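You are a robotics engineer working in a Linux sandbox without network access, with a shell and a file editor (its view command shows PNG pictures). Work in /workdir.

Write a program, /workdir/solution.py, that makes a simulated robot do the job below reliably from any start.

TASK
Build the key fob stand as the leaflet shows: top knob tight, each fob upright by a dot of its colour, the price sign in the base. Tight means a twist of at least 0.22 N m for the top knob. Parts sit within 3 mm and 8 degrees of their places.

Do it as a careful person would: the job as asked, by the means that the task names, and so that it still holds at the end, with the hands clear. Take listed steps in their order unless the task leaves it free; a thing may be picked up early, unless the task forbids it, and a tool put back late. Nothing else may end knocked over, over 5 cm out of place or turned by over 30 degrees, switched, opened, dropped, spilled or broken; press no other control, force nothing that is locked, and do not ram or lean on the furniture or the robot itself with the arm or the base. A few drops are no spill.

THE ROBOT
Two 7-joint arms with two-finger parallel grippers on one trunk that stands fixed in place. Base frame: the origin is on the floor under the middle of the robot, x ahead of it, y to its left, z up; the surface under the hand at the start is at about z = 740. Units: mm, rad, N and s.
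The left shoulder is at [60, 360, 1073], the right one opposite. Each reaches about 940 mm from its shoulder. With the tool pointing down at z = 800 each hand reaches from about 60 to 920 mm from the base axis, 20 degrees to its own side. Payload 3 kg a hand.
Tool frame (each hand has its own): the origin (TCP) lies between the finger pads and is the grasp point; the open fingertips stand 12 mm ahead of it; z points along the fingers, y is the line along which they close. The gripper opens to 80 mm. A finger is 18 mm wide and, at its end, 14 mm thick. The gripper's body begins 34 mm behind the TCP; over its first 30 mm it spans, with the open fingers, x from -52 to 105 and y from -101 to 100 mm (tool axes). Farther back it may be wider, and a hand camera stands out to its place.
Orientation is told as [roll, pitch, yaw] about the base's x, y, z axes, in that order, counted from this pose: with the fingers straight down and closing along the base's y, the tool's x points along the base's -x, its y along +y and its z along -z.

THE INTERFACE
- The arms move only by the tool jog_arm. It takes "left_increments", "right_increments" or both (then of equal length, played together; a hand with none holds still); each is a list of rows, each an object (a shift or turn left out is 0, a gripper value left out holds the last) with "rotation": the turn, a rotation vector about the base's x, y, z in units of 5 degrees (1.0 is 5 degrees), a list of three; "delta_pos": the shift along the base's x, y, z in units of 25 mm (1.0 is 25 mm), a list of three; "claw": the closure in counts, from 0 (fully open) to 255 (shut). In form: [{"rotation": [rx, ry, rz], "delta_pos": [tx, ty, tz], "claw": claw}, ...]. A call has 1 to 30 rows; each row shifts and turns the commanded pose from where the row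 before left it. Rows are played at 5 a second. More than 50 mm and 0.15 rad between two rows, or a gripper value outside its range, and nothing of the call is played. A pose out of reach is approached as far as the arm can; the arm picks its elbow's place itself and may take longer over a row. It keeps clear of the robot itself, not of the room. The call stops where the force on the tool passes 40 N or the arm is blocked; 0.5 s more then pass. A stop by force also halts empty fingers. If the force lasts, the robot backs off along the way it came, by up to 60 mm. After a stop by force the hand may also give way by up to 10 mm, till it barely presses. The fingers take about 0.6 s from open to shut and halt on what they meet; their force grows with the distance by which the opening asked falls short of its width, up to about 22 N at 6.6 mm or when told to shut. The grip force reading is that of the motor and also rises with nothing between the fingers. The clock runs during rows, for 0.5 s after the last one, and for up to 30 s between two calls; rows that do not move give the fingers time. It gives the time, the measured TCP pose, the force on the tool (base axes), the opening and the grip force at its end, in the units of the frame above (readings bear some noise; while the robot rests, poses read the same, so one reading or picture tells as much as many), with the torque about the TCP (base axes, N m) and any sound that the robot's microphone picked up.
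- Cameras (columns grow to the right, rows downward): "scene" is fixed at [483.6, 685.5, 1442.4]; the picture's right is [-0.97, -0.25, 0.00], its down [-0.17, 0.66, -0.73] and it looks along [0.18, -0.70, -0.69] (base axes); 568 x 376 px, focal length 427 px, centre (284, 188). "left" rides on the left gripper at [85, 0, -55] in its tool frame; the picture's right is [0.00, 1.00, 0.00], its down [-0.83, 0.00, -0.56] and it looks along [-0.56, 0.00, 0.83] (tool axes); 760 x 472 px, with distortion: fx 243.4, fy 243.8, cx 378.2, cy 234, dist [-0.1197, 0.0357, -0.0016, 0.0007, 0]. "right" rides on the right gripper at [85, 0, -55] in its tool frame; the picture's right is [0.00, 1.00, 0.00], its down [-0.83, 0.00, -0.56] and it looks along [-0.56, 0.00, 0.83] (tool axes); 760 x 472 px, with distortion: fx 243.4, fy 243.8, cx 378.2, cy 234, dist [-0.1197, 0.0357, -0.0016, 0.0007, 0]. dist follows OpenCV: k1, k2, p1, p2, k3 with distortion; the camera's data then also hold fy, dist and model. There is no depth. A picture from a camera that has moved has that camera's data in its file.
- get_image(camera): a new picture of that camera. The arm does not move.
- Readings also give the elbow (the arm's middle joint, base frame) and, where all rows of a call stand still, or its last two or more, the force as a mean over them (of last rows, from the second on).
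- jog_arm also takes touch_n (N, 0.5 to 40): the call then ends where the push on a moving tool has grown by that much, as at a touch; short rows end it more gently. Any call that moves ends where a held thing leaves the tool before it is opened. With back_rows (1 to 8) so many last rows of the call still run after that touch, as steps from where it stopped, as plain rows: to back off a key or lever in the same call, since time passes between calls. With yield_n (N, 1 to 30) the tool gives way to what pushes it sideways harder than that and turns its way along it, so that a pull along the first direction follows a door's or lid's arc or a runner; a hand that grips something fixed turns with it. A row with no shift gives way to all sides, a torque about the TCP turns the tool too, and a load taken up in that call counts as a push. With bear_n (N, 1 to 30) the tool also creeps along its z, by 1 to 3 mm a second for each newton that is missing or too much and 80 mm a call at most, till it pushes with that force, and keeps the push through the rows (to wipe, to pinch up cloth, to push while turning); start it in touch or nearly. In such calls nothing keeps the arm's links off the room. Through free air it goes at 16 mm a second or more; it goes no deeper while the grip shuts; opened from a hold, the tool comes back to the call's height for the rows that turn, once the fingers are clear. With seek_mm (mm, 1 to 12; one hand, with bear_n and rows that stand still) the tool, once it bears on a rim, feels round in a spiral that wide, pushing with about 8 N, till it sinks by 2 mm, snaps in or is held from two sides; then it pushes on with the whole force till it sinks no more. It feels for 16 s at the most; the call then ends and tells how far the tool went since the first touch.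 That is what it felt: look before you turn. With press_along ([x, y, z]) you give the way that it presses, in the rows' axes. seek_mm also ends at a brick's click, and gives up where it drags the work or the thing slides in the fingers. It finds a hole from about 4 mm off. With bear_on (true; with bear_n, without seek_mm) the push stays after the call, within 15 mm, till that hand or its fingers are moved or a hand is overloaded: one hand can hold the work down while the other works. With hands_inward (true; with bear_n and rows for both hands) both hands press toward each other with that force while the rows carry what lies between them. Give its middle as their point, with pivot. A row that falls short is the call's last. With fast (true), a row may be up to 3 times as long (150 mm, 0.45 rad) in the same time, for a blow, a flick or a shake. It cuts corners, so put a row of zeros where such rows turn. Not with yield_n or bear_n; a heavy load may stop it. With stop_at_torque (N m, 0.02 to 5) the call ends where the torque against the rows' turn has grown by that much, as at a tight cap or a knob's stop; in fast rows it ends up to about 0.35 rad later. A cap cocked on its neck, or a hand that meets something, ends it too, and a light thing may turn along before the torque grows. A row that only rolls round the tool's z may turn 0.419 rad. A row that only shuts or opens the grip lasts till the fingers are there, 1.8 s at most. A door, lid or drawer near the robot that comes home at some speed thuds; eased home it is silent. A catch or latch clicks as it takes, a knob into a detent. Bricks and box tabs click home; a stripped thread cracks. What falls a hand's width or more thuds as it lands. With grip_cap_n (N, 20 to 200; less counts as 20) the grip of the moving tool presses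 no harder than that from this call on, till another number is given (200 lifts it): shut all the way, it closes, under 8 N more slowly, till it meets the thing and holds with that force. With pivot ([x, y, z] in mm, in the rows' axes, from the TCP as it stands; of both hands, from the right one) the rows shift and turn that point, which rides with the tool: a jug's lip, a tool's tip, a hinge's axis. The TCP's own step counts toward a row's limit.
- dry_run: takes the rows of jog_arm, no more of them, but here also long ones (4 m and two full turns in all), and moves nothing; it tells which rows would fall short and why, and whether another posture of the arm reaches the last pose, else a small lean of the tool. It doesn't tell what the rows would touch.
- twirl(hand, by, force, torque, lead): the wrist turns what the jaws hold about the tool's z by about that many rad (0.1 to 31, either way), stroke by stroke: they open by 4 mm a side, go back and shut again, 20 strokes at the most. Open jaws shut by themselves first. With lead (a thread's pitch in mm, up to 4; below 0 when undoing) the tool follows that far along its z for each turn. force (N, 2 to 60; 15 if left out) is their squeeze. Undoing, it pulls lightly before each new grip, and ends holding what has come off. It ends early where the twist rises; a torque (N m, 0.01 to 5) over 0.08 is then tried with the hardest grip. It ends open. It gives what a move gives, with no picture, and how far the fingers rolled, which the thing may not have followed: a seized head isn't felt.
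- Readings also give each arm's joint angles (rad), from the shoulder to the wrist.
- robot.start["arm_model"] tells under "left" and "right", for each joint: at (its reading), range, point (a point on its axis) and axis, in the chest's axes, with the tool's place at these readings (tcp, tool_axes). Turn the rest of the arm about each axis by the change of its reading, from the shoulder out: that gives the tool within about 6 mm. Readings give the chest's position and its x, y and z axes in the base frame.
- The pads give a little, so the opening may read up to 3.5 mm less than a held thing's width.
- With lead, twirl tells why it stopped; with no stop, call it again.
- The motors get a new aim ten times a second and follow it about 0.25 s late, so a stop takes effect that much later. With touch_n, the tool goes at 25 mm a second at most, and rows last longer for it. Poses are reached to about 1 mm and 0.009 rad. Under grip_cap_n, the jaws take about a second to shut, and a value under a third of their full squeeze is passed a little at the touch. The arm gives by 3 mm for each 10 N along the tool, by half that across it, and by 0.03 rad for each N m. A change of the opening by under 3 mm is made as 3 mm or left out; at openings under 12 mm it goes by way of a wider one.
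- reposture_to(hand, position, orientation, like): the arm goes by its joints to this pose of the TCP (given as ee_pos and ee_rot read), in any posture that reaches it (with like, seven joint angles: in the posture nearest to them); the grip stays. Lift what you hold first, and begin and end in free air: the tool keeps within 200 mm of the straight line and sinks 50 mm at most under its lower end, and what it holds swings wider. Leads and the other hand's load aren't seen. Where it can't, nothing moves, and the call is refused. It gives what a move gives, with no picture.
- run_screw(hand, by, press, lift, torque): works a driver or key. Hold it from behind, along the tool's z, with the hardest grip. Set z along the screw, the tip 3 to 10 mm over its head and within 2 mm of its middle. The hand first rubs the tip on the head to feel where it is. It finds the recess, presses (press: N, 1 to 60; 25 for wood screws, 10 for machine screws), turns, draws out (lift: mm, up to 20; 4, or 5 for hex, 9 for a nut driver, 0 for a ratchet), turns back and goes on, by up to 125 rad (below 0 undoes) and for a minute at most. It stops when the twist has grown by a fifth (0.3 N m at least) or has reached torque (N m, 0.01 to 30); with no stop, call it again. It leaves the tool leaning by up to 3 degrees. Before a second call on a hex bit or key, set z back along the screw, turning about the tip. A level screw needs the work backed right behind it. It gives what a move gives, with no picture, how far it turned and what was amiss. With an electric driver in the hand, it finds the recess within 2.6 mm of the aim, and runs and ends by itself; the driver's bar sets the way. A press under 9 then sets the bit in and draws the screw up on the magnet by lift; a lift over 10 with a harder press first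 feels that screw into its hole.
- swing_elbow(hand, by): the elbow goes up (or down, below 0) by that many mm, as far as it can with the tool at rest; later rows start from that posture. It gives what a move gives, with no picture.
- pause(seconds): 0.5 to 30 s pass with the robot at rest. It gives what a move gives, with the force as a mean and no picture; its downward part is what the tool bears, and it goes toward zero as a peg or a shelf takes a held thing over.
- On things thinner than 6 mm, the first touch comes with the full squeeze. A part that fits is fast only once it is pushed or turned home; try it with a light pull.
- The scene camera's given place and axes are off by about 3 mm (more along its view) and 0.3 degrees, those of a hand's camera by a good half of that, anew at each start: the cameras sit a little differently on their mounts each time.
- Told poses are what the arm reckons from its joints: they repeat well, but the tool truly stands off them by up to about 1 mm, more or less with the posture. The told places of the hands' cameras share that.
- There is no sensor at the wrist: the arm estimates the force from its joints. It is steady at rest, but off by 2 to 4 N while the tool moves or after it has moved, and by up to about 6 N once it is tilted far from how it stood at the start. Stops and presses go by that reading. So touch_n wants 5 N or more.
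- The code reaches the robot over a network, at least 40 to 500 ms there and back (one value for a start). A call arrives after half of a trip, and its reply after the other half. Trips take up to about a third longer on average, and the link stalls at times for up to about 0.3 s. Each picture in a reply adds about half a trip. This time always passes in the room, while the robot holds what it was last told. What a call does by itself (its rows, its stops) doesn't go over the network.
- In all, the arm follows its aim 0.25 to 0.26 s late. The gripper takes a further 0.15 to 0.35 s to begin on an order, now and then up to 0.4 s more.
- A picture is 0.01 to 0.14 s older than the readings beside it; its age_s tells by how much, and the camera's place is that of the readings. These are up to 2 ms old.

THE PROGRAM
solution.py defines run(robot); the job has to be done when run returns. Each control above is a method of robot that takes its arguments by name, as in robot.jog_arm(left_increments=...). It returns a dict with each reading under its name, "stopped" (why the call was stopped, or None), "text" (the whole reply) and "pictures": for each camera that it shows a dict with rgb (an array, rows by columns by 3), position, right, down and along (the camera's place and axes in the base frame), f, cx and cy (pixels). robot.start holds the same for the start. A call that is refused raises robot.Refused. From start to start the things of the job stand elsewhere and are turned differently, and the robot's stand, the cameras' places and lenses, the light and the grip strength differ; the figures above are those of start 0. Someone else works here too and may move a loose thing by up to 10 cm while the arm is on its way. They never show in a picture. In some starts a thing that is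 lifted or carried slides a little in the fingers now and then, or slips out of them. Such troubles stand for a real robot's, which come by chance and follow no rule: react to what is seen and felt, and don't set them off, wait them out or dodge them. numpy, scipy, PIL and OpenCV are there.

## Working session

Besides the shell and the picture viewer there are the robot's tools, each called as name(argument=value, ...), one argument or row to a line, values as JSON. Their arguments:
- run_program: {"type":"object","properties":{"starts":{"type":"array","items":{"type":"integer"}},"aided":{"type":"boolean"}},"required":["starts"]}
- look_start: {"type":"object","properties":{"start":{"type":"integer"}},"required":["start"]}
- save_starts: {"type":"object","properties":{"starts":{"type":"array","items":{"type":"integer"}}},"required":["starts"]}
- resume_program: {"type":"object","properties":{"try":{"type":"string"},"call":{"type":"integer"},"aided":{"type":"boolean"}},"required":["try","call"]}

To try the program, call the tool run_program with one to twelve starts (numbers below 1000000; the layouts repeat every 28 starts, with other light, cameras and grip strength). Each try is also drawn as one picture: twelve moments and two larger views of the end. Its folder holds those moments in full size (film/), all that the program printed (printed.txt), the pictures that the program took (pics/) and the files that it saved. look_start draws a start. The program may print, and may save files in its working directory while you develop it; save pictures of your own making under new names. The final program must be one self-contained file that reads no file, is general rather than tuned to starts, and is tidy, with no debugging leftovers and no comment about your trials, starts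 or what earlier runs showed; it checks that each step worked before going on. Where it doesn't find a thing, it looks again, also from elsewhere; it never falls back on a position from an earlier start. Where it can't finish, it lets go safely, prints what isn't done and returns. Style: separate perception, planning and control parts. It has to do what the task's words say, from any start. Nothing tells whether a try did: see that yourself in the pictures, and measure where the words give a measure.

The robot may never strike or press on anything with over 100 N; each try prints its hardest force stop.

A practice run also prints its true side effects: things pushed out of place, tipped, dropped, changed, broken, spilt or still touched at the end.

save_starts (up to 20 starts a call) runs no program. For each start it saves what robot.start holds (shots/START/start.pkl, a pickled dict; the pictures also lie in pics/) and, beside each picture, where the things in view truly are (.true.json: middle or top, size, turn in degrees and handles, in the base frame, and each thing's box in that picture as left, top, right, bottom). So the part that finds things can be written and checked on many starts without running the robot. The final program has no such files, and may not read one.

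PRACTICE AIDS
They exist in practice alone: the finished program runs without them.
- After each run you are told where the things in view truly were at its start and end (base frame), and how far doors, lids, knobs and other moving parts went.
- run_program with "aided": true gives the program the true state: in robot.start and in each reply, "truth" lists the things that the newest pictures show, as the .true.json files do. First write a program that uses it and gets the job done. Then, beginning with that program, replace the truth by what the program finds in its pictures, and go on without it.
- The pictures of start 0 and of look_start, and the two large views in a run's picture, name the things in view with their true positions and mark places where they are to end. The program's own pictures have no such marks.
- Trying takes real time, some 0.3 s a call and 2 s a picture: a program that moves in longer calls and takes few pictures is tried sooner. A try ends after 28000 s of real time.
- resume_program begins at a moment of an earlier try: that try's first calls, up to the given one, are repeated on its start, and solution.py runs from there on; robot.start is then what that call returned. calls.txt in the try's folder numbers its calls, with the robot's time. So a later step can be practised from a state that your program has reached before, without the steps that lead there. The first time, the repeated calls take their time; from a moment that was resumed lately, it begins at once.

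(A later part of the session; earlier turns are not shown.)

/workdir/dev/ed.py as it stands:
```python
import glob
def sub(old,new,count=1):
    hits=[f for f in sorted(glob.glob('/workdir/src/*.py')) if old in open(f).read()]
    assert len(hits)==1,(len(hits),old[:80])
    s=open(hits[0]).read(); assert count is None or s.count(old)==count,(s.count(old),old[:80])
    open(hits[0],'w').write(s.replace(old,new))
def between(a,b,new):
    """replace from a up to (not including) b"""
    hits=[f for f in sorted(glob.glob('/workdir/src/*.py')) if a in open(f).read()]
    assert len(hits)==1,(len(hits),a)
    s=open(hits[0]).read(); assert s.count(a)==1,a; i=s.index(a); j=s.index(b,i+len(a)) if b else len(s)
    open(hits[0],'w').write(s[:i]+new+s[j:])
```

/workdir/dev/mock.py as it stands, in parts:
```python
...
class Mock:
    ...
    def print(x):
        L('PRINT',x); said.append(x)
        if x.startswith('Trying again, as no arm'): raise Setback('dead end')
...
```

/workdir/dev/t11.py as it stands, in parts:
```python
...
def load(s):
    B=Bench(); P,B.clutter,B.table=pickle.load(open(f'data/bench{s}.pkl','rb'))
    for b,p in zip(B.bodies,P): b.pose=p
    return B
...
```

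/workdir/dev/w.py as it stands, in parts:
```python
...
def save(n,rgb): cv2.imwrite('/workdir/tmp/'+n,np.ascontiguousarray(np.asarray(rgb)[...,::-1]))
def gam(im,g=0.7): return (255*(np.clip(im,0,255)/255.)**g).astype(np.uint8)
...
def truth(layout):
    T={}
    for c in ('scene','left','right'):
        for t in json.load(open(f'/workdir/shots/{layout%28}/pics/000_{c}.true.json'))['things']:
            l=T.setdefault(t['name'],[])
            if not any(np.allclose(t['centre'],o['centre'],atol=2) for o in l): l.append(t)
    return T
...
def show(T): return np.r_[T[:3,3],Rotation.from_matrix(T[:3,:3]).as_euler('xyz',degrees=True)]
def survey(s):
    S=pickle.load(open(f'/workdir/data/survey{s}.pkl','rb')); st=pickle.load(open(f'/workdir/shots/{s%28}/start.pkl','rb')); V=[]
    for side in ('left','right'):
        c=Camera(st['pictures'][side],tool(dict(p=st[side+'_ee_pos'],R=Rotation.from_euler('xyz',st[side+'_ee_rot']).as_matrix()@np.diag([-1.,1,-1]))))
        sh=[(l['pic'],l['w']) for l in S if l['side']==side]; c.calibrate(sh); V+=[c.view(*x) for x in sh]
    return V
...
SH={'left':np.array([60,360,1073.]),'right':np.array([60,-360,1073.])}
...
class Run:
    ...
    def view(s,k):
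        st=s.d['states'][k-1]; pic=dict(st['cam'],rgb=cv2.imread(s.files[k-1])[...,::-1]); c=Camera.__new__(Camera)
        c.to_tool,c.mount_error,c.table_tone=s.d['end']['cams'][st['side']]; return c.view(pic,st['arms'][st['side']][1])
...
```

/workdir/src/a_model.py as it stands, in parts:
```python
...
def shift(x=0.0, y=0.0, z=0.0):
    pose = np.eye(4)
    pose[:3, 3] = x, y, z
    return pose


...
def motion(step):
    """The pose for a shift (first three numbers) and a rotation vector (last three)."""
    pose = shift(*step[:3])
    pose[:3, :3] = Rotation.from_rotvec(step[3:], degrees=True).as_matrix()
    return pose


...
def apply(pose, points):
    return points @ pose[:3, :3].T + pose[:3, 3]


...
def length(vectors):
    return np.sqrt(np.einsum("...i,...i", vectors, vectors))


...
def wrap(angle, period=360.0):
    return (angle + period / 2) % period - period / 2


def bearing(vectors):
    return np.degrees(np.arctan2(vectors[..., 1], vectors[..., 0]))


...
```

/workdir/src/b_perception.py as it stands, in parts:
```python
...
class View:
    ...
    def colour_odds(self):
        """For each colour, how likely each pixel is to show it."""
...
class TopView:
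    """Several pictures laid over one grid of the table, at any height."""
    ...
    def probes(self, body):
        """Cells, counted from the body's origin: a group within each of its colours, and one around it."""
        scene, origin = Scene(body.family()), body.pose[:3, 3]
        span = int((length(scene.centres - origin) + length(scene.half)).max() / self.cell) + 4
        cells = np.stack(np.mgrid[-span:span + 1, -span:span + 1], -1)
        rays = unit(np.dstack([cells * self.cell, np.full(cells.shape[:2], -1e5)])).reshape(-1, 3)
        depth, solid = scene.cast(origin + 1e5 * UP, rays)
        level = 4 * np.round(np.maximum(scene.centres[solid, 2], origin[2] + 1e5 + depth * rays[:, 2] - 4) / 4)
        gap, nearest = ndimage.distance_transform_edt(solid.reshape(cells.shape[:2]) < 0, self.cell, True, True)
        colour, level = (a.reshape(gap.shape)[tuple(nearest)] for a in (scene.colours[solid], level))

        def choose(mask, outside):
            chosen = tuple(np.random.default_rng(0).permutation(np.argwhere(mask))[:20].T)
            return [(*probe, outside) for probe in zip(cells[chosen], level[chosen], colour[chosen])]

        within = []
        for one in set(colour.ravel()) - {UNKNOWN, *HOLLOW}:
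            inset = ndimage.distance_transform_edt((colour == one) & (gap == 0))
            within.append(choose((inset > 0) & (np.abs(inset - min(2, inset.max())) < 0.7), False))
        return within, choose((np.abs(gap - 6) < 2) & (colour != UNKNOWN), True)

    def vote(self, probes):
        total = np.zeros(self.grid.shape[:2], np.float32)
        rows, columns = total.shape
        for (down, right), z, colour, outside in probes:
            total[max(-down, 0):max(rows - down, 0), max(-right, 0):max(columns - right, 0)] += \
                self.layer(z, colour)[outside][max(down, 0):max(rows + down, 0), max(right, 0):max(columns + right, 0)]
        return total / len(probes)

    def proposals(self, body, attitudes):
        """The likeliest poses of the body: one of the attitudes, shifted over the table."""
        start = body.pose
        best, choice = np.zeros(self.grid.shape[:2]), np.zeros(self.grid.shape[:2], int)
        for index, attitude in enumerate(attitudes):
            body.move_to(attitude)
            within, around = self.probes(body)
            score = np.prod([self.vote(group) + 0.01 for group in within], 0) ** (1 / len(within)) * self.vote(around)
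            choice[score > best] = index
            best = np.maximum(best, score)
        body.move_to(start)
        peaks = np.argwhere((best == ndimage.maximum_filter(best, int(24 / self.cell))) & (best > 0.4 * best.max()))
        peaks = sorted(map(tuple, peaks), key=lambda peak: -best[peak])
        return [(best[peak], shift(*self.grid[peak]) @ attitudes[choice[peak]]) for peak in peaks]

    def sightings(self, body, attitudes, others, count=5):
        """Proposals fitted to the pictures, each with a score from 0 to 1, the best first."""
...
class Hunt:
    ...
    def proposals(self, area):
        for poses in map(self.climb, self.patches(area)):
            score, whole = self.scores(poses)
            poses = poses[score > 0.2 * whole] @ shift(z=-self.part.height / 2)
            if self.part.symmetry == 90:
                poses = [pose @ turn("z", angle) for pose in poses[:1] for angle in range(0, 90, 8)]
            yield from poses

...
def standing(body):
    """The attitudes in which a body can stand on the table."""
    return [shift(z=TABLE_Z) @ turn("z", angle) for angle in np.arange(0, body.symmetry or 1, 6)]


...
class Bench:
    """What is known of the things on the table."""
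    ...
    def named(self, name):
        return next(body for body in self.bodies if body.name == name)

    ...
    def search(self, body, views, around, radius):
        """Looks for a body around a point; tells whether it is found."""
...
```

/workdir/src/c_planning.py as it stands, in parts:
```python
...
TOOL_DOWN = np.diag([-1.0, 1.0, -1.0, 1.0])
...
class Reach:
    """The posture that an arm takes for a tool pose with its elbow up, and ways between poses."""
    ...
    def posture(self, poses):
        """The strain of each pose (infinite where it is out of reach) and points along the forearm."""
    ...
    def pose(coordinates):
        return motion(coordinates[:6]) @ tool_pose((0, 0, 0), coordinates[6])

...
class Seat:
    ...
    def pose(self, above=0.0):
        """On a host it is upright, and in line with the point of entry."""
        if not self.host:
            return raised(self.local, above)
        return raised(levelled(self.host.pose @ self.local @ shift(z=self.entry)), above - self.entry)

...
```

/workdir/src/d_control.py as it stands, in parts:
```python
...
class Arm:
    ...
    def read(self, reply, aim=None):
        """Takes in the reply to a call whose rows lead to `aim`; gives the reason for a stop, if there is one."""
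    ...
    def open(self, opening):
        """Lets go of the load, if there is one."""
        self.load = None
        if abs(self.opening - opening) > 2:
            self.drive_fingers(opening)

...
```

run_program(
  starts=[53,54,55,61,62,66,77,29],
)

```text
start 53: the program ran to its end; ended at 1050 s after 464 calls; force stops 0; side effects: none; picture: runs/021_start53/film.png
truly, at the start (base frame, mm): stand base middle [712.0, 230.0, 847.0], turned -85.0 degrees; short sleeve middle [591.0, 75.0, 750.0], turned 131.0 degrees; long sleeve middle [481.0, 492.0, 767.0], turned -134.0 degrees; orange sleeve middle [543.0, 253.0, 762.0], turned -167.0 degrees; large tier middle [765.0, 480.0, 755.0], turned 76.0 degrees; small tier middle [793.0, 11.0, 755.0], turned -46.0 degrees; red key fob middle [561.0, -51.0, 778.0], turned -83.0 degrees; blue key fob middle [569.0, -112.0, 778.0], turned -83.0 degrees; red key fob middle [601.0, -45.0, 778.0], turned -83.0 degrees; blue key fob middle [608.0, -107.0, 778.0], turned -83.0 degrees; red key fob middle [640.0, -40.0, 778.0], turned -83.0 degrees; blue key fob middle [648.0, -102.0, 778.0], turned -83.0 degrees; red key fob middle [680.0, -35.0, 778.0], turned -83.0 degrees; blue key fob middle [688.0, -97.0, 778.0], turned -83.0 degrees; green key fob middle [577.0, -174.0, 778.0], turned -83.0 degrees; green key fob middle [616.0, -168.0, 778.0], turned -83.0 degrees
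truly, at the end (base frame, mm): stand base middle [643.0, 132.0, 847.0], turned 21.0 degrees; long sleeve middle [633.0, 161.0, 841.0], turned -23.0 degrees; orange sleeve middle [632.0, 160.0, 920.0], turned -57.0 degrees; large tier middle [632.0, 161.0, 799.0], turned -159.0 degrees; small tier middle [632.0, 160.0, 883.0], turned 21.0 degrees; red key fob middle [561.0, 133.0, 822.0], turned -69.0 degrees; blue key fob middle [601.0, 91.0, 822.0], turned -24.0 degrees; red key fob middle [659.0, 89.0, 822.0], turned -159.0 degrees; blue key fob middle [563.0, 192.0, 822.0], turned -114.0 degrees; red key fob middle [605.0, 231.0, 822.0], turned 21.0 degrees; blue key fob middle [663.0, 230.0, 822.0], turned -24.0 degrees; red key fob middle [703.0, 188.0, 822.0], turned 111.0 degrees; blue key fob middle [701.0, 130.0, 822.0], turned -114.0 degrees; green key fob middle [646.0, 123.0, 906.0], turned 21.0 degrees; green key fob middle [670.0, 174.0, 906.0], turned 110.0 degrees; green key fob middle [595.0, 145.0, 906.0], turned -69.0 degrees
[65] long sleeve is not where it was.
[464] The key fob stand is built.
calls 464 pics 76 sim 1050.0 real 1276 heard [37, 58]

start 54: the program ran to its end; ended at 1179 s after 498 calls; force stops 0; side effects: none; picture: runs/021_start54/film.png
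truly, at the start (base frame, mm): stand base middle [783.0, -149.0, 847.0], turned -107.0 degrees; short sleeve middle [625.0, -117.0, 750.0], turned 84.0 degrees; long sleeve middle [612.0, -207.0, 767.0], turned 72.0 degrees; orange sleeve middle [716.0, 71.0, 762.0], turned 57.0 degrees; large tier middle [882.0, 98.0, 755.0], turned 75.0 degrees; small tier middle [806.0, -350.0, 755.0], turned -80.0 degrees; red key fob middle [586.0, -316.0, 778.0], turned -103.0 degrees; blue key fob middle [572.0, -376.0, 778.0], turned -103.0 degrees; red key fob middle [625.0, -325.0, 778.0], turned -103.0 degrees; blue key fob middle [612.0, -385.0, 778.0], turned -103.0 degrees; red key fob middle [664.0, -333.0, 778.0], turned -103.0 degrees; blue key fob middle [651.0, -394.0, 778.0], turned -103.0 degrees; red key fob middle [703.0, -342.0, 778.0], turned -103.0 degrees; blue key fob middle [690.0, -403.0, 778.0], turned -103.0 degrees; green key fob middle [559.0, -437.0, 778.0], turned -103.0 degrees; green key fob middle [598.0, -446.0, 778.0], turned -103.0 degrees
truly, at the end (base frame, mm): stand base middle [728.0, -55.0, 847.0], turned -148.0 degrees; long sleeve middle [743.0, -80.0, 841.0], turned 30.0 degrees; orange sleeve middle [744.0, -81.0, 920.0], turned 18.0 degrees; large tier middle [743.0, -80.0, 799.0], turned 32.0 degrees; small tier middle [743.0, -80.0, 883.0], turned -148.0 degrees; red key fob middle [678.0, -120.0, 822.0], turned -58.0 degrees; blue key fob middle [760.0, -6.0, 822.0], turned 167.0 degrees; red key fob middle [703.0, -16.0, 822.0], turned 32.0 degrees; blue key fob middle [726.0, -154.0, 822.0], turned 167.0 degrees; red key fob middle [808.0, -41.0, 822.0], turned -58.0 degrees; blue key fob middle [817.0, -98.0, 822.0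], turned -103.0 degrees; red key fob middle [783.0, -145.0, 822.0], turned -148.0 degrees; blue key fob middle [670.0, -63.0, 822.0], turned 77.0 degrees; green key fob middle [710.0, -101.0, 906.0], turned -58.0 degrees; green key fob middle [722.0, -46.0, 906.0], turned 32.0 degrees; green key fob middle [777.0, -59.0, 906.0], turned -58.0 degrees
[498] The key fob stand is built.
calls 498 pics 85 sim 1179.1 real 1415 heard [59]

start 55: the program ran to its end; ended at 1083 s after 455 calls; force stops 0; side effects: none; picture: runs/021_start55/film.png
truly, at the start (base frame, mm): stand base middle [690.0, -60.0, 847.0], turned -82.0 degrees; short sleeve middle [598.0, 263.0, 750.0], turned 107.0 degrees; long sleeve middle [581.0, -181.0, 767.0], turned -87.0 degrees; orange sleeve middle [604.0, 133.0, 762.0], turned 128.0 degrees; large tier middle [802.0, 217.0, 755.0], turned -67.0 degrees; small tier middle [759.0, -264.0, 755.0], turned -113.0 degrees; red key fob middle [526.0, -236.0, 778.0], turned -101.0 degrees; blue key fob middle [515.0, -297.0, 778.0], turned -101.0 degrees; red key fob middle [566.0, -244.0, 778.0], turned -101.0 degrees; blue key fob middle [554.0, -305.0, 778.0], turned -101.0 degrees; red key fob middle [605.0, -251.0, 778.0], turned -101.0 degrees; blue key fob middle [594.0, -312.0, 778.0], turned -101.0 degrees; red key fob middle [644.0, -258.0, 778.0], turned -101.0 degrees; blue key fob middle [633.0, -319.0, 778.0], turned -101.0 degrees; green key fob middle [504.0, -358.0, 778.0], turned -101.0 degrees; green key fob middle [543.0, -365.0, 778.0], turned -101.0 degrees
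truly, at the end (base frame, mm): stand base middle [692.0, -45.0, 847.0], turned -111.0 degrees; long sleeve middle [720.0, -56.0, 841.0], turned -127.0 degrees; orange sleeve middle [719.0, -56.0, 920.0], turned 85.0 degrees; large tier middle [720.0, -55.0, 799.0], turned -111.0 degrees; small tier middle [720.0, -55.0, 883.0], turned -111.0 degrees; red key fob middle [747.0, 16.0, 822.0], turned 159.0 degrees; blue key fob middle [751.0, -124.0, 822.0], turned 24.0 degrees; red key fob middle [649.0, -29.0, 822.0], turned -111.0 degrees; blue key fob middle [650.0, -86.0, 822.0], turned 114.0 degrees; red key fob middle [693.0, -126.0, 822.0], turned 159.0 degrees; blue key fob middle [789.0, -25.0, 822.0], turned -66.0 degrees; red key fob middle [791.0, -83.0, 822.0], turned -111.0 degrees; blue key fob middle [689.0, 14.0, 822.0], turned 24.0 degrees; green key fob middle [734.0, -19.0, 906.0], turned 158.0 degrees; green key fob middle [683.0, -41.0, 906.0], turned 69.0 degrees; green key fob middle [757.0, -70.0, 906.0], turned -111.0 degrees
[455] The key fob stand is built.
calls 455 pics 75 sim 1082.6 real 1307 heard [37, 56]

start 61: the program ran to its end; ended at 119 s after 66 calls; force stops 0; side effects: none; picture: runs/021_start61/film.png
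truly, at the start (base frame, mm): stand base middle [816.0, -79.0, 847.0], turned -101.0 degrees; short sleeve middle [683.0, -11.0, 750.0], turned -109.0 degrees; long sleeve middle [807.0, 309.0, 767.0], turned -42.0 degrees; orange sleeve middle [655.0, -121.0, 762.0], turned -128.0 degrees; large tier middle [906.0, 130.0, 755.0], turned -170.0 degrees; small tier middle [877.0, -255.0, 755.0], turned -172.0 degrees; red key fob middle [666.0, -230.0, 778.0], turned -99.0 degrees; blue key fob middle [656.0, -291.0, 778.0], turned -99.0 degrees; red key fob middle [705.0, -236.0, 778.0], turned -99.0 degrees; blue key fob middle [695.0, -297.0, 778.0], turned -99.0 degrees; red key fob middle [745.0, -243.0, 778.0], turned -99.0 degrees; blue key fob middle [735.0, -304.0, 778.0], turned -99.0 degrees; red key fob middle [784.0, -249.0, 778.0], turned -99.0 degrees; blue key fob middle [774.0, -310.0, 778.0], turned -99.0 degrees; green key fob middle [646.0, -352.0, 778.0], turned -99.0 degrees; green key fob middle [685.0, -359.0, 778.0], turned -99.0 degrees
truly, at the end (base frame, mm): stand base middle [816.0, -79.0, 847.0], turned -101.0 degrees; short sleeve middle [683.0, -11.0, 750.0], turned -109.0 degrees; long sleeve middle [807.0, 309.0, 767.0], turned -42.0 degrees; orange sleeve middle [655.0, -121.0, 762.0], turned -128.0 degrees; large tier middle [906.0, 130.0, 755.0], turned -170.0 degrees; small tier middle [877.0, -255.0, 755.0], turned -172.0 degrees; red key fob middle [666.0, -230.0, 778.0], turned -99.0 degrees; blue key fob middle [656.0, -291.0, 778.0], turned -99.0 degrees; red key fob middle [705.0, -236.0, 778.0], turned -99.0 degrees; blue key fob middle [695.0, -297.0, 778.0], turned -99.0 degrees; red key fob middle [745.0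, -243.0, 778.0], turned -99.0 degrees; blue key fob middle [735.0, -304.0, 778.0], turned -99.0 degrees; red key fob middle [784.0, -249.0, 778.0], turned -99.0 degrees; blue key fob middle [774.0, -310.0, 778.0], turned -99.0 degrees; green key fob middle [646.0, -352.0, 778.0], turned -99.0 degrees; green key fob middle [685.0, -359.0, 778.0], turned -99.0 degrees
[66] Stopped, as these are not to be seen: large tier.
[66] Not done: short sleeve not in place, large tier not in place, long sleeve not in place, small tier not in plac
calls 66 pics 24 sim 118.5 real 129 heard []

start 62: the program ran to its end; ended at 586 s after 205 calls; force stops 0; side effects: none; picture: runs/021_start62/film.png
truly, at the start (base frame, mm): stand base middle [759.0, 83.0, 847.0], turned -97.0 degrees; short sleeve middle [657.0, 229.0, 750.0], turned -155.0 degrees; long sleeve middle [914.0, 144.0, 767.0], turned 80.0 degrees; orange sleeve middle [584.0, 25.0, 762.0], turned 164.0 degrees; large tier middle [763.0, 379.0, 755.0], turned -87.0 degrees; small tier middle [842.0, -92.0, 755.0], turned -167.0 degrees; red key fob middle [610.0, -100.0, 778.0], turned -87.0 degrees; blue key fob middle [613.0, -162.0, 778.0], turned -87.0 degrees; red key fob middle [650.0, -98.0, 778.0], turned -87.0 degrees; blue key fob middle [653.0, -160.0, 778.0], turned -87.0 degrees; red key fob middle [690.0, -96.0, 778.0], turned -87.0 degrees; blue key fob middle [693.0, -158.0, 778.0], turned -87.0 degrees; red key fob middle [730.0, -94.0, 778.0], turned -87.0 degrees; blue key fob middle [733.0, -156.0, 778.0], turned -87.0 degrees; green key fob middle [616.0, -224.0, 778.0], turned -87.0 degrees; green key fob middle [656.0, -222.0, 778.0], turned -87.0 degrees
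truly, at the end (base frame, mm): stand base middle [643.0, 101.0, 847.0], turned -101.0 degrees; long sleeve middle [914.0, 145.0, 767.0], turned 78.0 degrees; orange sleeve middle [582.0, 20.0, 762.0], turned 164.0 degrees; large tier middle [672.0, 95.0, 799.0], turned -101.0 degrees; small tier middle [842.0, -92.0, 755.0], turned -167.0 degrees; red key fob middle [610.0, -100.0, 778.0], turned -87.0 degrees; blue key fob middle [613.0, -162.0, 778.0], turned -87.0 degrees; red key fob middle [650.0, -98.0, 778.0], turned -87.0 degrees; blue key fob middle [653.0, -160.0, 778.0], turned -87.0 degrees; red key fob middle [690.0, -96.0, 778.0], turned -87.0 degrees; blue key fob middle [693.0, -158.0, 778.0], turned -87.0 degrees; red key fob middle [730.0, -94.0, 778.0], turned -87.0 degrees; blue key fob middle [733.0, -156.0, 778.0], turned -87.0 degrees; green key fob middle [616.0, -224.0, 778.0], turned -87.0 degrees; green key fob middle [656.0, -222.0, 778.0], turned -87.0 degrees; green key fob middle [696.0, -220.0, 778.0], turned -87.0 degrees
[100] left arm has not got to its aim (stopped in row 6 (left hand): the arm was blocked (forearm on something outsi
[103] left arm has not got to its aim (stopped in row 4 (left hand): the arm was blocked (forearm on something outsi
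[106] left arm has not got to its aim (stopped in row 4 (left hand): the arm was blocked (forearm on something outsi
[109] left arm has not got to its aim (stopped in row 4 (left hand): the arm was blocked (forearm on something outsi
[112] left arm has not got to its aim (stopped in row 4 (left hand): the arm was blocked (forearm on something outsi
[115] left arm has not got to its aim (stopped in row 3 (left hand): the arm was blocked (forearm on something outsi
[118] left arm has not got to its aim (stopped in row 3 (left hand): the arm was blocked; the commanded pose is now 
[121] left arm has not got to its aim (stopped in row 3 (left hand): the arm was blocked (forearm on something outsi
[124] left arm has not got to its aim (stopped in row 3 (left hand): the arm was blocked; the commanded pose is now 
[133] Trying again, as something is in the way of the fingers at the long sleeve.
[156] right arm has not got to its aim (out of reach).
[185] base is not where it was.
[203] left arm has not got to its aim (stopped in row 17 (left hand): the arm was blocked; the commanded pose is now
[203] Stopped, as the work does not get on.
[205] Not done: long sleeve not in place, small tier not in place, orange sleeve not in place, knob not in place, re
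calls 205 pics 34 sim 585.4 real 774 heard [37, 66]

start 66: the program ran to its end; ended at 781 s after 384 calls; force stops 0; side effects: none; picture: runs/021_start66/film.png
truly, at the start (base frame, mm): stand base middle [859.0, 67.0, 847.0], turned -107.0 degrees; short sleeve middle [647.0, 448.0, 750.0], turned -8.0 degrees; long sleeve middle [675.0, -64.0, 767.0], turned -6.0 degrees; orange sleeve middle [680.0, 78.0, 762.0], turned -28.0 degrees; large tier middle [826.0, 340.0, 755.0], turned 122.0 degrees; small tier middle [910.0, -126.0, 755.0], turned -76.0 degrees; red key fob middle [681.0, -130.0, 778.0], turned -88.0 degrees; blue key fob middle [683.0, -192.0, 778.0], turned -88.0 degrees; red key fob middle [721.0, -129.0, 778.0], turned -88.0 degrees; blue key fob middle [723.0, -191.0, 778.0], turned -88.0 degrees; red key fob middle [761.0, -127.0, 778.0], turned -88.0 degrees; blue key fob middle [763.0, -189.0, 778.0], turned -88.0 degrees; red key fob middle [801.0, -126.0, 778.0], turned -88.0 degrees; blue key fob middle [803.0, -188.0, 778.0], turned -88.0 degrees; green key fob middle [685.0, -254.0, 778.0], turned -88.0 degrees; green key fob middle [725.0, -253.0, 778.0], turned -88.0 degrees
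truly, at the end (base frame, mm): stand base middle [775.0, 166.0, 847.0], turned -107.0 degrees; long sleeve middle [804.0, 157.0, 841.0], turned -7.0 degrees; orange sleeve middle [680.0, 78.0, 762.0], turned -28.0 degrees; large tier middle [804.0, 157.0, 799.0], turned 163.0 degrees; small tier middle [910.0, -126.0, 755.0], turned -76.0 degrees; red key fob middle [681.0, -129.0, 778.0], turned -88.0 degrees; blue key fob middle [683.0, -192.0, 778.0], turned -88.0 degrees; red key fob middle [721.0, -129.0, 778.0], turned -88.0 degrees; blue key fob middle [723.0, -191.0, 778.0], turned -88.0 degrees; red key fob middle [761.0, -127.0, 778.0], turned -88.0 degrees; blue key fob middle [763.0, -189.0, 778.0], turned -88.0 degrees; red key fob middle [801.0, -126.0, 778.0], turned -88.0 degrees; blue key fob middle [803.0, -188.0, 778.0], turned -88.0 degrees; green key fob middle [685.0, -254.0, 778.0], turned -88.0 degrees; green key fob middle [725.0, -253.0, 778.0], turned -88.0 degrees; green key fob middle [765.0, -251.0, 778.0], turned -88.0 degrees
[26] base is not where it was.
[46] short sleeve has shifted in the fingers.
[137] right arm has not got to its aim (stopped in row 10 (right hand): the arm was blocked; the commanded pose is n
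[146] Trying again, as something is in the way of the fingers at the small tier.
[163] Trying again, as no arm can take the small tier to its place.
[190] Trying again, as no arm can take the small tier to its place.
[206] Trying again, as no arm can take the small tier to its place.
[221] Trying again, as no arm can take the small tier to its place.
[237] Trying again, as no arm can take the small tier to its place.
[252] Trying again, as no arm can take the small tier to its place.
[267] Trying again, as no arm can take the small tier to its place.
[282] Trying again, as no arm can take the small tier to its place.
[297] Trying again, as no arm can take the small tier to its place.
[312] Trying again, as no arm can take the small tier to its place.
[352] Trying again, as no arm can take the small tier to its place.
[367] Trying again, as no arm can take the small tier to its place.
[382] Trying again, as no arm can take the small tier to its place.
[382] Stopped, as the work does not get on.
[384] Not done: small tier not in place, orange sleeve not in place, knob not in place, red fob not in place, red fo
calls 384 pics 105 sim 780.8 real 887 heard [91, 111]

start 77: the program ran to its end; ended at 1275 s after 525 calls; force stops 0; side effects: none; picture: runs/021_start77/film.png
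truly, at the start (base frame, mm): stand base middle [791.0, -99.0, 847.0], turned -96.0 degrees; short sleeve middle [639.0, -4.0, 750.0], turned 144.0 degrees; long sleeve middle [724.0, 86.0, 767.0], turned 41.0 degrees; orange sleeve middle [879.0, 16.0, 762.0], turned 51.0 degrees; large tier middle [909.0, 209.0, 755.0], turned -31.0 degrees; small tier middle [865.0, -258.0, 755.0], turned -100.0 degrees; red key fob middle [629.0, -256.0, 778.0], turned -96.0 degrees; blue key fob middle [623.0, -317.0, 778.0], turned -96.0 degrees; red key fob middle [669.0, -260.0, 778.0], turned -96.0 degrees; blue key fob middle [662.0, -321.0, 778.0], turned -96.0 degrees; red key fob middle [709.0, -264.0, 778.0], turned -96.0 degrees; blue key fob middle [702.0, -326.0, 778.0], turned -96.0 degrees; red key fob middle [748.0, -268.0, 778.0], turned -96.0 degrees; blue key fob middle [742.0, -330.0, 778.0], turned -96.0 degrees; green key fob middle [616.0, -379.0, 778.0], turned -96.0 degrees; green key fob middle [656.0, -383.0, 778.0], turned -96.0 degrees
truly, at the end (base frame, mm): stand base middle [720.0, 63.0, 847.0], turned -102.0 degrees; long sleeve middle [749.0, 57.0, 841.0], turned 44.0 degrees; orange sleeve middle [748.0, 57.0, 920.0], turned 100.0 degrees; large tier middle [749.0, 56.0, 799.0], turned -102.0 degrees; small tier middle [749.0, 57.0, 883.0], turned -101.0 degrees; red key fob middle [764.0, 131.0, 822.0], turned 169.0 degrees; blue key fob middle [791.0, -7.0, 822.0], turned 33.0 degrees; red key fob middle [734.0, -18.0, 822.0], turned 169.0 degrees; blue key fob middle [686.0, 14.0, 822.0], turned 123.0 degrees; red key fob middle [675.0, 72.0, 822.0], turned 79.0 degrees; blue key fob middle [707.0, 120.0, 822.0], turned 33.0 degrees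; red key fob middle [824.0, 42.0, 822.0], turned -102.0 degrees; blue key fob middle [813.0, 99.0, 822.0], turned -56.0 degrees; green key fob middle [756.0, 96.0, 906.0], turned 170.0 degrees; green key fob middle [788.0, 49.0, 906.0], turned -101.0 degrees; green key fob middle [741.0, 18.0, 906.0], turned 169.0 degrees
[525] The key fob stand is built.
calls 525 pics 89 sim 1274.7 real 1480 heard [60, 96]

start 29: the program ran to its end; ended at 1043 s after 445 calls; force stops 0; side effects: none; picture: runs/021_start29/film.png
truly, at the start (base frame, mm): stand base middle [718.0, 57.0, 847.0], turned -85.0 degrees; short sleeve middle [518.0, 119.0, 750.0], turned -52.0 degrees; long sleeve middle [507.0, 262.0, 767.0], turned -116.0 degrees; orange sleeve middle [574.0, 364.0, 762.0], turned 0.0 degrees; large tier middle [734.0, 283.0, 755.0], turned 105.0 degrees; small tier middle [776.0, -113.0, 755.0], turned -68.0 degrees; red key fob middle [564.0, -150.0, 778.0], turned -82.0 degrees; blue key fob middle [573.0, -212.0, 778.0], turned -82.0 degrees; red key fob middle [604.0, -145.0, 778.0], turned -82.0 degrees; blue key fob middle [612.0, -206.0, 778.0], turned -82.0 degrees; red key fob middle [643.0, -139.0, 778.0], turned -82.0 degrees; blue key fob middle [652.0, -200.0, 778.0], turned -82.0 degrees; red key fob middle [683.0, -133.0, 778.0], turned -82.0 degrees; blue key fob middle [692.0, -195.0, 778.0], turned -82.0 degrees; green key fob middle [581.0, -273.0, 778.0], turned -82.0 degrees; green key fob middle [621.0, -267.0, 778.0], turned -82.0 degrees
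truly, at the end (base frame, mm): stand base middle [697.0, 39.0, 847.0], turned 22.0 degrees; long sleeve middle [686.0, 66.0, 841.0], turned 4.0 degrees; orange sleeve middle [686.0, 66.0, 920.0], turned 126.0 degrees; large tier middle [686.0, 66.0, 799.0], turned -158.0 degrees; small tier middle [686.0, 66.0, 883.0], turned 22.0 degrees; red key fob middle [616.0, 38.0, 822.0], turned -68.0 degrees; blue key fob middle [656.0, -4.0, 822.0], turned -23.0 degrees; red key fob middle [756.0, 95.0, 822.0], turned -68.0 degrees; blue key fob middle [716.0, 136.0, 822.0], turned -23.0 degrees; red key fob middle [713.0, -4.0, 822.0], turned -159.0 degrees; blue key fob middle [755.0, 36.0, 822.0], turned -114.0 degrees; red key fob middle [658.0, 137.0, 822.0], turned 21.0 degrees; blue key fob middle [616.0, 97.0, 822.0], turned 66.0 degrees; green key fob middle [724.0, 81.0, 906.0], turned 112.0 degrees; green key fob middle [649.0, 52.0, 906.0], turned 112.0 degrees; green key fob middle [672.0, 104.0, 906.0], turned 22.0 degrees
[445] The key fob stand is built.
calls 445 pics 75 sim 1043.2 real 1272 heard [37, 56]
```

```bash
cd /workdir; cut -c1-130 tmp/mockA.txt; echo; cut -c1-130 tmp/mockB.txt; cat > tmp/t.py <<'E'
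exec(open('/workdir/dev/w.py').read())
r=Run('021_start61'); V=[r.view(k) for k in range(17,25)]; B=Bench(); top=TopView(V); b=B.named('large tier')
print([(round(s,2),p[:2,3]) for s,p in top.proposals(b,standing(b))][:6]); print([(round(s,2),show(p)) for s,p in top.sightings(b,standing(b),[])])
print(V[0].table_tone,V[5].table_tone)
pal=np.array([(90,95,105),(30,30,30),(255,255,255),(110,70,45),(215,180,120),(240,120,30),(240,220,40),(220,30,30),(50,90,230),(40,170,60),(10,10,10),(90,70,40),(200,200,200)],np.uint8)
v=V[1]; save('a.png',np.hstack([gam(v.rgb),pal[v.colour_odds.argmax(0)]]))
E
python3 tmp/t.py
```

```text
21 333s slips 0 relays 0 stand 6 hits [] []
10 278s slips 0 relays 1 stand 6 hits [] []
5 274s slips 0 relays 0 stand 5 hits [] []
6 245s slips 0 relays 0 stand 4 hits [] []
8 199s slips 0 relays 0 stand 4 hits [] []
18 173s slips 0 relays 0 stand 5 hits [] []

7 353s slips 3 relays 4 stand 1 hits [(253, 'sign')] []
8 646s slips 10 relays 9 stand 7 hits [(221, 'knob'), (588, 'knob')] []
9 411s slips 6 relays 17 stand 2 hits [] ['Stopped, as the work does not get on.', 'Not done: blue fob not in place, blue fob not 
[(np.float64(0.29), array([933., 471.])), (np.float64(0.27), array([939., 420.])), (np.float64(0.24), array([933., 441.])), (np.float64(0.24), array([954., 510.])), (np.float64(0.23), array([ 840., -309.])), (np.float64(0.22), array([ 717., -297.]))]
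[(np.float64(0.2), array([943.83, 419.72, 740.  ,   0.  ,  -0.  ,  84.97])), (np.float64(0.2), array([931.84, 470.16, 740.  ,  -0.  ,  -0.  ,  33.16])), (np.float64(0.2), array([956.68, 507.96, 740.  ,   0.  ,  -0.  ,  78.27])), (np.float64(0.18), array([944.07, 440.48, 740.  ,  -0.  ,  -0.  ,  59.17])), (np.float64(0.18), array([ 844.31, -307.94,  740.  ,   -0.  ,    0.  ,   46.77]))]
[ 4.83 -0.03 -0.01] [ 4.74 -0.08 -0.04]
```

View /workdir/tmp/a.png

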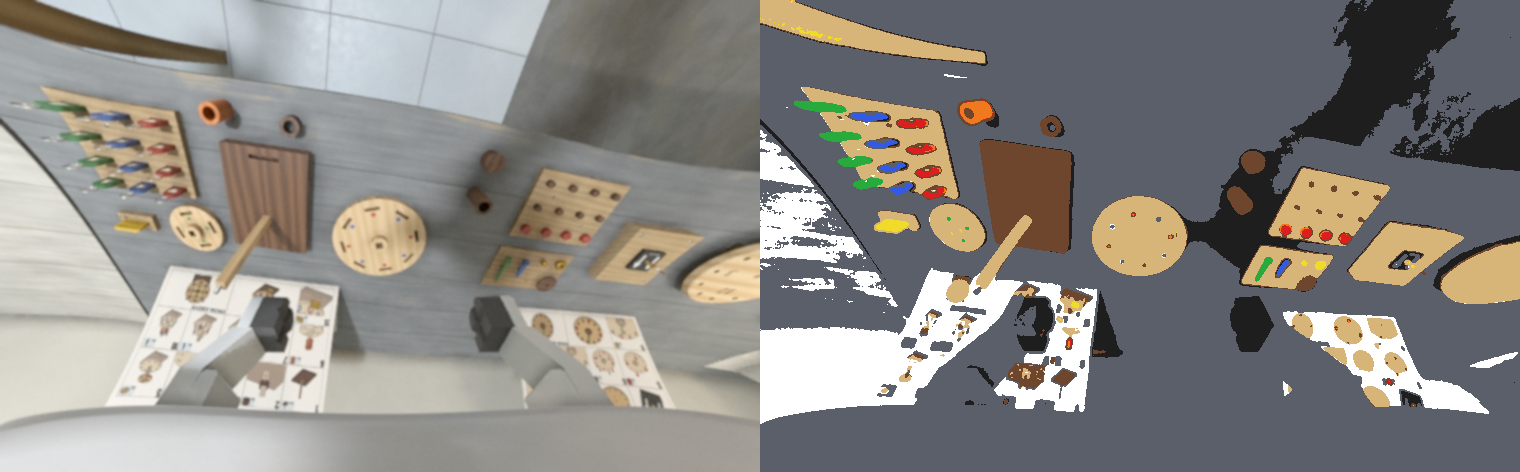

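```bash
cd /workdir; pkill -f mock.py; cat > tmp/e1.py <<'E'
exec(open('/workdir/dev/ed.py').read())
sub('''        """Cells, counted from the body's origin: a group within each of its colours, and one around it."""''',
'''        """Cells, counted from the body's origin: a weighted group within each colour, and one around it."""''')
sub('''            within.append(choose((inset > 0) & (np.abs(inset - min(2, inset.max())) < 0.7), False))
''','''            group = choose((inset > 0) & (np.abs(inset - min(2, inset.max())) < 0.7), False)
            within.append((group, np.sqrt((inset > 0).sum())))
''')
sub('''            score = np.prod([self.vote(group) + 0.01 for group in within], 0) ** (1 / len(within)) * self.vote(around)
''','''            votes, weights = zip(*((np.log(self.vote(group) + 0.01), weight) for group, weight in within))
            score = np.exp(np.average(votes, 0, weights)) * self.vote(around)
''')
E
python3 tmp/e1.py; cat > dev/surv.py <<'E'
exec(open('/workdir/dev/w.py').read())
names={d.split('start')[1].split('/')[0]:d.split('/')[-2] for d in sorted(glob.glob('/workdir/runs/0*/states.pkl')) if d.split('/')[-2]>'014'}
S={}; _s=TopView.sightings
def f(self,b,*a): r=_s(self,b,*a); S[b.name]=r; return r
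TopView.sightings=f
for n in (sorted(names.values())[int(sys.argv[1])::2] if len(sys.argv[1])==1 else sys.argv[1:]):
    r=Run(n)
    if len(r.d['states'])<8: continue
    B=Bench(); miss=B.survey([r.view(k) for k in range(1,9)]); T=truth(int(n.split('start')[1])); out=[]; bad=[]
    for b in [B.base,B.rack,B.holder,*B.stack]:
        own=max([s for s,p in S[b.name] if length(p[:3,3]-b.pose[:3,3])<5]+[0]); rival=max([s for s,p in S[b.name] if all(length(p[:3,3]-o.pose[:3,3])>28 for o in B.bodies)]+[0])
        out.append('%2.0f/%2.0f'%(100*own,100*rival))
        if b.name in T:
            t=T[b.name][0]
            if length(b.middle-t['centre'])>5 or 'tier' in b.name and abs(wrap(bearing(b.pose[:3,0])-t['yaw'],90))>5: bad.append(b.name)
    print(n[9:],*out,[m.name for m in miss] or '',bad or '',flush=True)
E
(python3 dev/surv.py 0 > tmp/s0.txt & python3 dev/surv.py 1 > tmp/s1.txt; wait); paste tmp/s0.txt tmp/s1.txt
```

```text
40 67/49 68/25 67/38 63/27 73/23 69/17 75/ 0 64/ 0 77/41  	41 67/53 68/ 0 67/31 71/31 69/18 70/23 75/ 0 59/34 67/29  
42 65/46 64/ 0 62/23 59/36 72/21 69/27 73/24 68/ 0 72/30  	44 65/48 67/ 0 69/32 70/32 67/ 0 68/21 72/ 0 69/30 74/28  
45 69/48 65/ 0 68/35 66/36 73/22 67/28 76/ 0 60/36 74/42  	46 70/53 70/ 0 66/41 64/32 73/20 68/29 76/29 61/34 73/33  
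48 67/47 67/ 0 69/41 65/35 68/20 69/27 75/ 0 60/31 69/48  	49 63/48 63/ 0 67/39 60/41 62/23 64/22 69/29 54/ 0 68/44  
50 69/50 68/ 0 68/35 72/31 77/19 71/22 76/26 60/31 68/32  	51 57/39 56/ 0 62/38 61/35 61/20 63/20 67/32 58/39 65/43  
28 67/48 68/26 68/41 61/33 69/21 68/21 77/33 66/ 0 68/44  	43 69/48 68/ 0 67/36 62/31 68/20 68/27 73/27 58/34 73/37  
47 66/50 68/15 66/40 67/36 70/23 71/19 76/ 0 67/ 0 70/43  	52 67/51 69/ 0 68/33 66/34 71/21 69/18 73/20 62/28 70/36  
29 68/48 67/ 0 66/36 63/35 71/21 70/26 77/32 63/31 71/30  	53 70/51 68/ 0 66/30 62/31 73/22 76/27 75/29 66/30 76/32  
54 68/54 68/ 0 67/40 67/38 64/27 69/25 76/ 0 62/ 0 75/45  	55 67/50 67/ 0 69/40 70/38 72/22 69/22 77/27 63/ 0 71/44  
61 67/48 66/ 0 68/42 65/40 64/24 69/25 72/27 65/ 0 75/37  	62 69/50 66/ 0 67/35 64/32 68/21 63/29 74/ 0 61/35 75/46  
66 67/54 66/ 0 67/42 66/36 69/21 68/24 74/32 64/34 71/36  	77 66/50 65/ 0 70/41 65/37 63/24 68/21 70/27 58/ 0 72/42  
```

```bash
cd /workdir; W=170 dev/lg 021_start62 22 95 | grep -v "^[0-9]* \(dry\|jog\|rep\|fit\|= feel\)"; W=240 dev/lg 021_start62 94 101 q | grep -v "pic [0-9]* [lr]"; W=250 dev/lg 021_start62 125 205 q | grep "choose\|PRINT\|shift\|blocked"; W=170 dev/lg 021_start62 155 156 q
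```

```text
22 = survey [View,View,View,..8] -> []
24 = choose -> T(left short sleeve c2.8 pick[657.6 228.7 758. 0. -15. -90.] place[787.4 79.5 926.8 0. -15. -81.8] drop145)
42 = choose -> T(left large tier c3.5 pick[763.9 378.7 772. 0 -15. -56.8] place[788.6 78.9 926.1 0. -15. -66.8] drop111)
69 = better_spot [long sleeve,small tier,orange sleeve,..4] -> [699.1 119.1]
70 > shift_stand left H([0. 0. 184.] z[0.3 0. -1.] w14+14) [699.1 119.1 738.8 0.2 0. -6.6]
83 = better_spot [long sleeve,small tier,orange sleeve,..4] -> [679.8 118.4]
84 > shift_stand left H([0. 0. 184.] z[0. 0. -1.] w14+14) [679.8 118.4 740. 0.2 0 -6.5]
94 jog l 1 [680.2 118.5 974.7] [0. 0.3 -6.2] F [0.7 -0.2 0.2] Tz 0.00 w 28.1 q [0.6 0.5 -0.2 1.7 0.1 1. 0.2] 
95 jog l 8 [576.9 157.8 967.2] [-0.4 -0.1 -21.6] F [0. 0.5 1.2] Tz 0.02 w 28.1 q [0.6 0.2 -0.2 2.2 0.1 0.8 -0.] 
96 fit refine base pic 19 [679.7 118.5 739.8 0.2 0 -6.] d [-0.04 0.09 -0.17 0.02 -0.01 0.45] sup 0.86 pres 0.90
96 = better_spot [long sleeve,small tier,orange sleeve,..4] -> None
98 = choose -> T(left long sleeve c7.8 pick[914.2 143.6 788. 0 45. -180.] place[679.5 117.7 910.7 0. 45. -156.] drop49)
99 jog l 30 [905.3 144. 970.9] [3.7 43.6 -174.3] F [1.4 -1.2 0.6] Tz 0.03 w 28.1 q [0.2 0.9 0. 1.2 -0.6 0.3 -2.4] 
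100 jog l 9 [916. 144.4 937.2] [-0.1 44.9 -180.] F [2.2 -1.3 0.6] Tz -0.09 w 28.1 q [0.2 1. 0. 1.1 -0.6 0.3 -2.4] STOP 6  the arm was blocked (forearm on something outside); the commanded pose is now th 
100 PRINT Trying again, as the left arm has not got to its aim (STOP 6  the arm was blocked (forearm on something outside); the commanded pose is now the measured one).
100 = better_spot [long sleeve,small tier,orange sleeve,..4] -> None
126 = choose -> T(left long sleeve c7.8 pick[914.2 143.6 788. 0 45. -180.] place[679.5 117.7 910.7 0. 45. -156.] drop49)
133 PRINT Trying again, as something is in the way of the fingers at the long sleeve.
156 PRINT Trying again, as the right arm has not got to its aim (out of reach).
176 = choose -> T(left long sleeve c7.5 pick[913.8 144.1 788. 0. 45. -178.2] place[679.5 117.7 910.7 0. 45. -156.] drop49)
185 PRINT Trying again, as the base is not where it was.
201 = choose -> T(left long sleeve c6.2 pick[914. 144.3 787.7 0. 45. -171.1] place[672.4 96.3 910.8 0. 45. -160.5] drop49)
203 jog l 18 [917. 144.9 889.8] [0. 44.9 -170.6] F [0.8 -1.5 -0.7] Tz 0.05 w 80.0 q [0.2 1.1 0.1 1. -0.9 0.4 -2.] STOP 17  the arm was blocked; the commanded pose is now the measured one 
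203 PRINT Trying again, as the left arm has not got to its aim (STOP 17  the arm was blocked; the commanded pose is now the measured one).
203 PRINT Stopped, as the work does not get on.
205 PRINT Not done: long sleeve not in place, small tier not in place, orange sleeve not in place, knob not in place, red fob not in place, red fob not in place, red fob not in place, red fob not in place, blue fob not in place, blue fob not in place
155 jog r 24 [715.9 27.4 918.1] [1.7 -0.4 30.5] F [-2.1 -2. 10.6] Tz 0.16 w 80.0 q [0.3 0.9 0.3 1.2 -0.2 1.1 0.1] 
156 jog r 4 [716.2 27.5 918.3] [1.6 -0.5 30.7] F [2.8 -0.8 20.8] Tz -0.08 w 80.0 q [0.3 0.9 0.3 1.2 -0.2 1.1 0.1] 
156 PRINT Trying again, as the right arm has not got to its aim (out of reach).
156 > find long sleeve
```

```bash
cd /workdir; cat > dev/fk.py <<'E'
exec(open('/workdir/dev/w.py').read())
import re
AM=pickle.load(open('/workdir/shots/0/start.pkl','rb'))
def fk(side,q):
    m=AM['arm_model'][side]; T=np.eye(4); pts=[]; ax=[]
    for a,p,x,v in zip(m['at'],m['point'],m['axis'],q):
        pts.append(apply(T,np.array(p))); ax.append(T[:3,:3]@x); T=T@shift(*p)@motion(np.r_[0,0,0,np.degrees(v-a)*np.array(x)])@shift(*-np.array(p))
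    return np.array(pts+[apply(T,np.array(m['tcp']))])+AM['chest position'],np.array(ax)
def rows(run):
    for l in open(sorted(glob.glob(f'/workdir/runs/*{run}'))[-1]+'/log.txt'):
        m=re.search(r'^ *(\d+) .* jog ([lr]) \d+ [^[]*\[([^]]*)\] \[([^]]*)\] .* q \[([^]]*)\]',l)
        if m:
            p,r,q=(np.array(m[k].split(),float) for k in (3,4,5)); T=shift(*p); T[:3,:3]=Rotation.from_euler('xyz',r,degrees=True).as_matrix()
            yield int(m[1]),{'l':'left','r':'right'}[m[2]],T@TOOL_DOWN,q,l
if __name__=='__main__':
    print(np.array(AM['arm_model']['left']['range']).T)
    for run in ('021_start62','021_start66'):
      for n,side,T,q,l in rows(run):
        if n in (100,124,203) and '62' in run or 'blocked' in l and '66' in run:
            P,ax=fk(side,q); s,limb=Reach(SH[side]).posture(T[None]); print(n,'tcp',T[:3,3],P[7],'elbow',P[3],'wrist',P[5],'ax6',ax[5],'model',limb[0,[0,1,-1]].round().tolist(),s)
E
python3 dev/fk.py;  W=200 dev/lg 021_start66 20 192 | grep -v "^[0-9]* \(jog\|rep\|fit\|= feel\|search\)" | grep -v "dry.*would be reached\|dry.*All"| cut -c1-190 | uniq | head -50; W=250 dev/lg 021_start66 137 137 q | head -1
```

```text
[[-2.86 -1.73 -2.86  0.1  -2.86 -0.58 -3.65]
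 [ 2.86  1.73  2.86  3.04  2.86  3.12  2.08]]
100 tcp [916.  144.4 937.2] [926.03 171.18 955.03] elbow [ 364.28  298.29 1174.23] wrist [ 729.96  224.2  1051.64] ax6 [0.44 0.75 0.49] model [[770.0, 144.0, 1084.0], [719.0, 196.0, 1034.0], [499.0, 251.0, 1179.0]] [1.23]
124 tcp [926.7 151.8 929.9] [926.68 216.1  884.22] elbow [ 374.12  304.7  1143.09] wrist [731.36 263.36 985.23] ax6 [0.45 0.72 0.53] model [[771.0, 151.0, 1066.0], [726.0, 208.0, 1016.0], [505.0, 258.0, 1162.0]] [2.02]
203 tcp [917.  144.9 889.8] [916.55 129.89 909.33] elbow [ 370.85  288.56 1143.09] wrist [ 730.39  187.33 1021.74] ax6 [0.55 0.56 0.62] model [[773.0, 121.0, 1036.0], [725.0, 186.0, 1000.0], [505.0, 243.0, 1146.0]] [0.83]
137 tcp [ 911.1 -125.5  796.9] [ 914.08 -170.13  767.3 ] elbow [ 378.98 -295.34 1045.33] wrist [ 730.78 -224.04  885.98] ax6 [-0.55  0.6  -0.58] model [[765.0, -122.0, 943.0], [720.0, -185.0, 900.0], [512.0, -240.0, 1062.0]] [3.03]
144 tcp [ 916.7 -127.2  800.4] [ 914.08 -170.13  767.3 ] elbow [ 378.98 -295.34 1045.33] wrist [ 730.78 -224.04  885.98] ax6 [-0.55  0.6  -0.58] model [[767.0, -125.0, 944.0], [724.0, -187.0, 899.0], [512.0, -242.0, 1057.0]] [3.35]
22 = survey [View,View,View,..8] -> []
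22 = better_spot [short sleeve,large tier,long sleeve,..6] -> [838.4 138.1]
23 dry 18 every row is in reach
23 > shift_stand left H([0. 0. 184.] z[0.5 0. -0.9] w14+14) [838.4 138.1 740. 0 0. -16.7]
26 PRINT Trying again, as the base is not where it was.
26 > find base
27 dry 5 every row is in reach
31 dry 6 every row is in reach
34 dry 13 every row is in reach
35 dry 26 every row is in reach
35 = choose -> T(left short sleeve c4.4 pick[647. 446.4 758. 0 30. -60.] place[893.3 126.6 923.7 0. 30. 178.3] drop142)
46 PRINT Trying again, as the short sleeve has shifted in the fingers.
52 > find short sleeve
60 = better_spot [short sleeve,large tier,long sleeve,..6] -> [803.7 157.5]
62 > shift_stand left H([0. 0. 184.] z[0.5 0. -0.9] w14+14) [803.7 157.5 738.8 -0.1 -0.1 -16.8]
78 = choose -> T(left short sleeve c5.3 pick[797.9 -10.2 758. 0 -15. -60.3] place[803.1 157.3 926.3 0. -15. -61.7] drop145)
96 = choose -> T(left large tier c3.6 pick[825.5 339.8 772. 0 -15. -27.7] place[802.9 156.1 925.5 0 -15. 13.2] drop111)
116 = choose -> T(left long sleeve c0.9 pick[675.6 -63.9 788. 0. -15. -75.] place[804.1 157.8 925.2 0. -15. -76.6] drop65)
132 = choose -> None
135 = choose -> T(right small tier c10.6 pick[910.6 -126.2 772. 0 45. 178.7] place[710. -10. 772. 0. 45. -105.] drop0) relay
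137 PRINT Trying again, as the right arm has not got to its aim (STOP 10  the arm was blocked; the commanded pose is now the measured one).
137 = choose -> None
139 = choose -> T(right small tier c10.6 pick[910.6 -126.2 772. 0 45. 178.7] place[710. -10. 772. 0. 45. -105.] drop0) relay
146 PRINT Trying again, as something is in the way of the fingers at the small tier.
146 > find small tier
163 = choose -> None
163 PRINT Trying again, as no arm can take the small tier to its place.
163 > find small tier
190 = choose -> None
190 PRINT Trying again, as no arm can take the small tier to its place.
190 > find small tier
137 jog r 10 [911.1 -125.5 796.9] [-0.3 45.1 178.4] F [2.9 2.3 -1.4] Tz -0.11 w 80.0 q [0.2 1.4 0. 0.8 -0.8 0.3 -2.2] STOP 10  the arm was blocked; the commanded pose is now the measured one 
```

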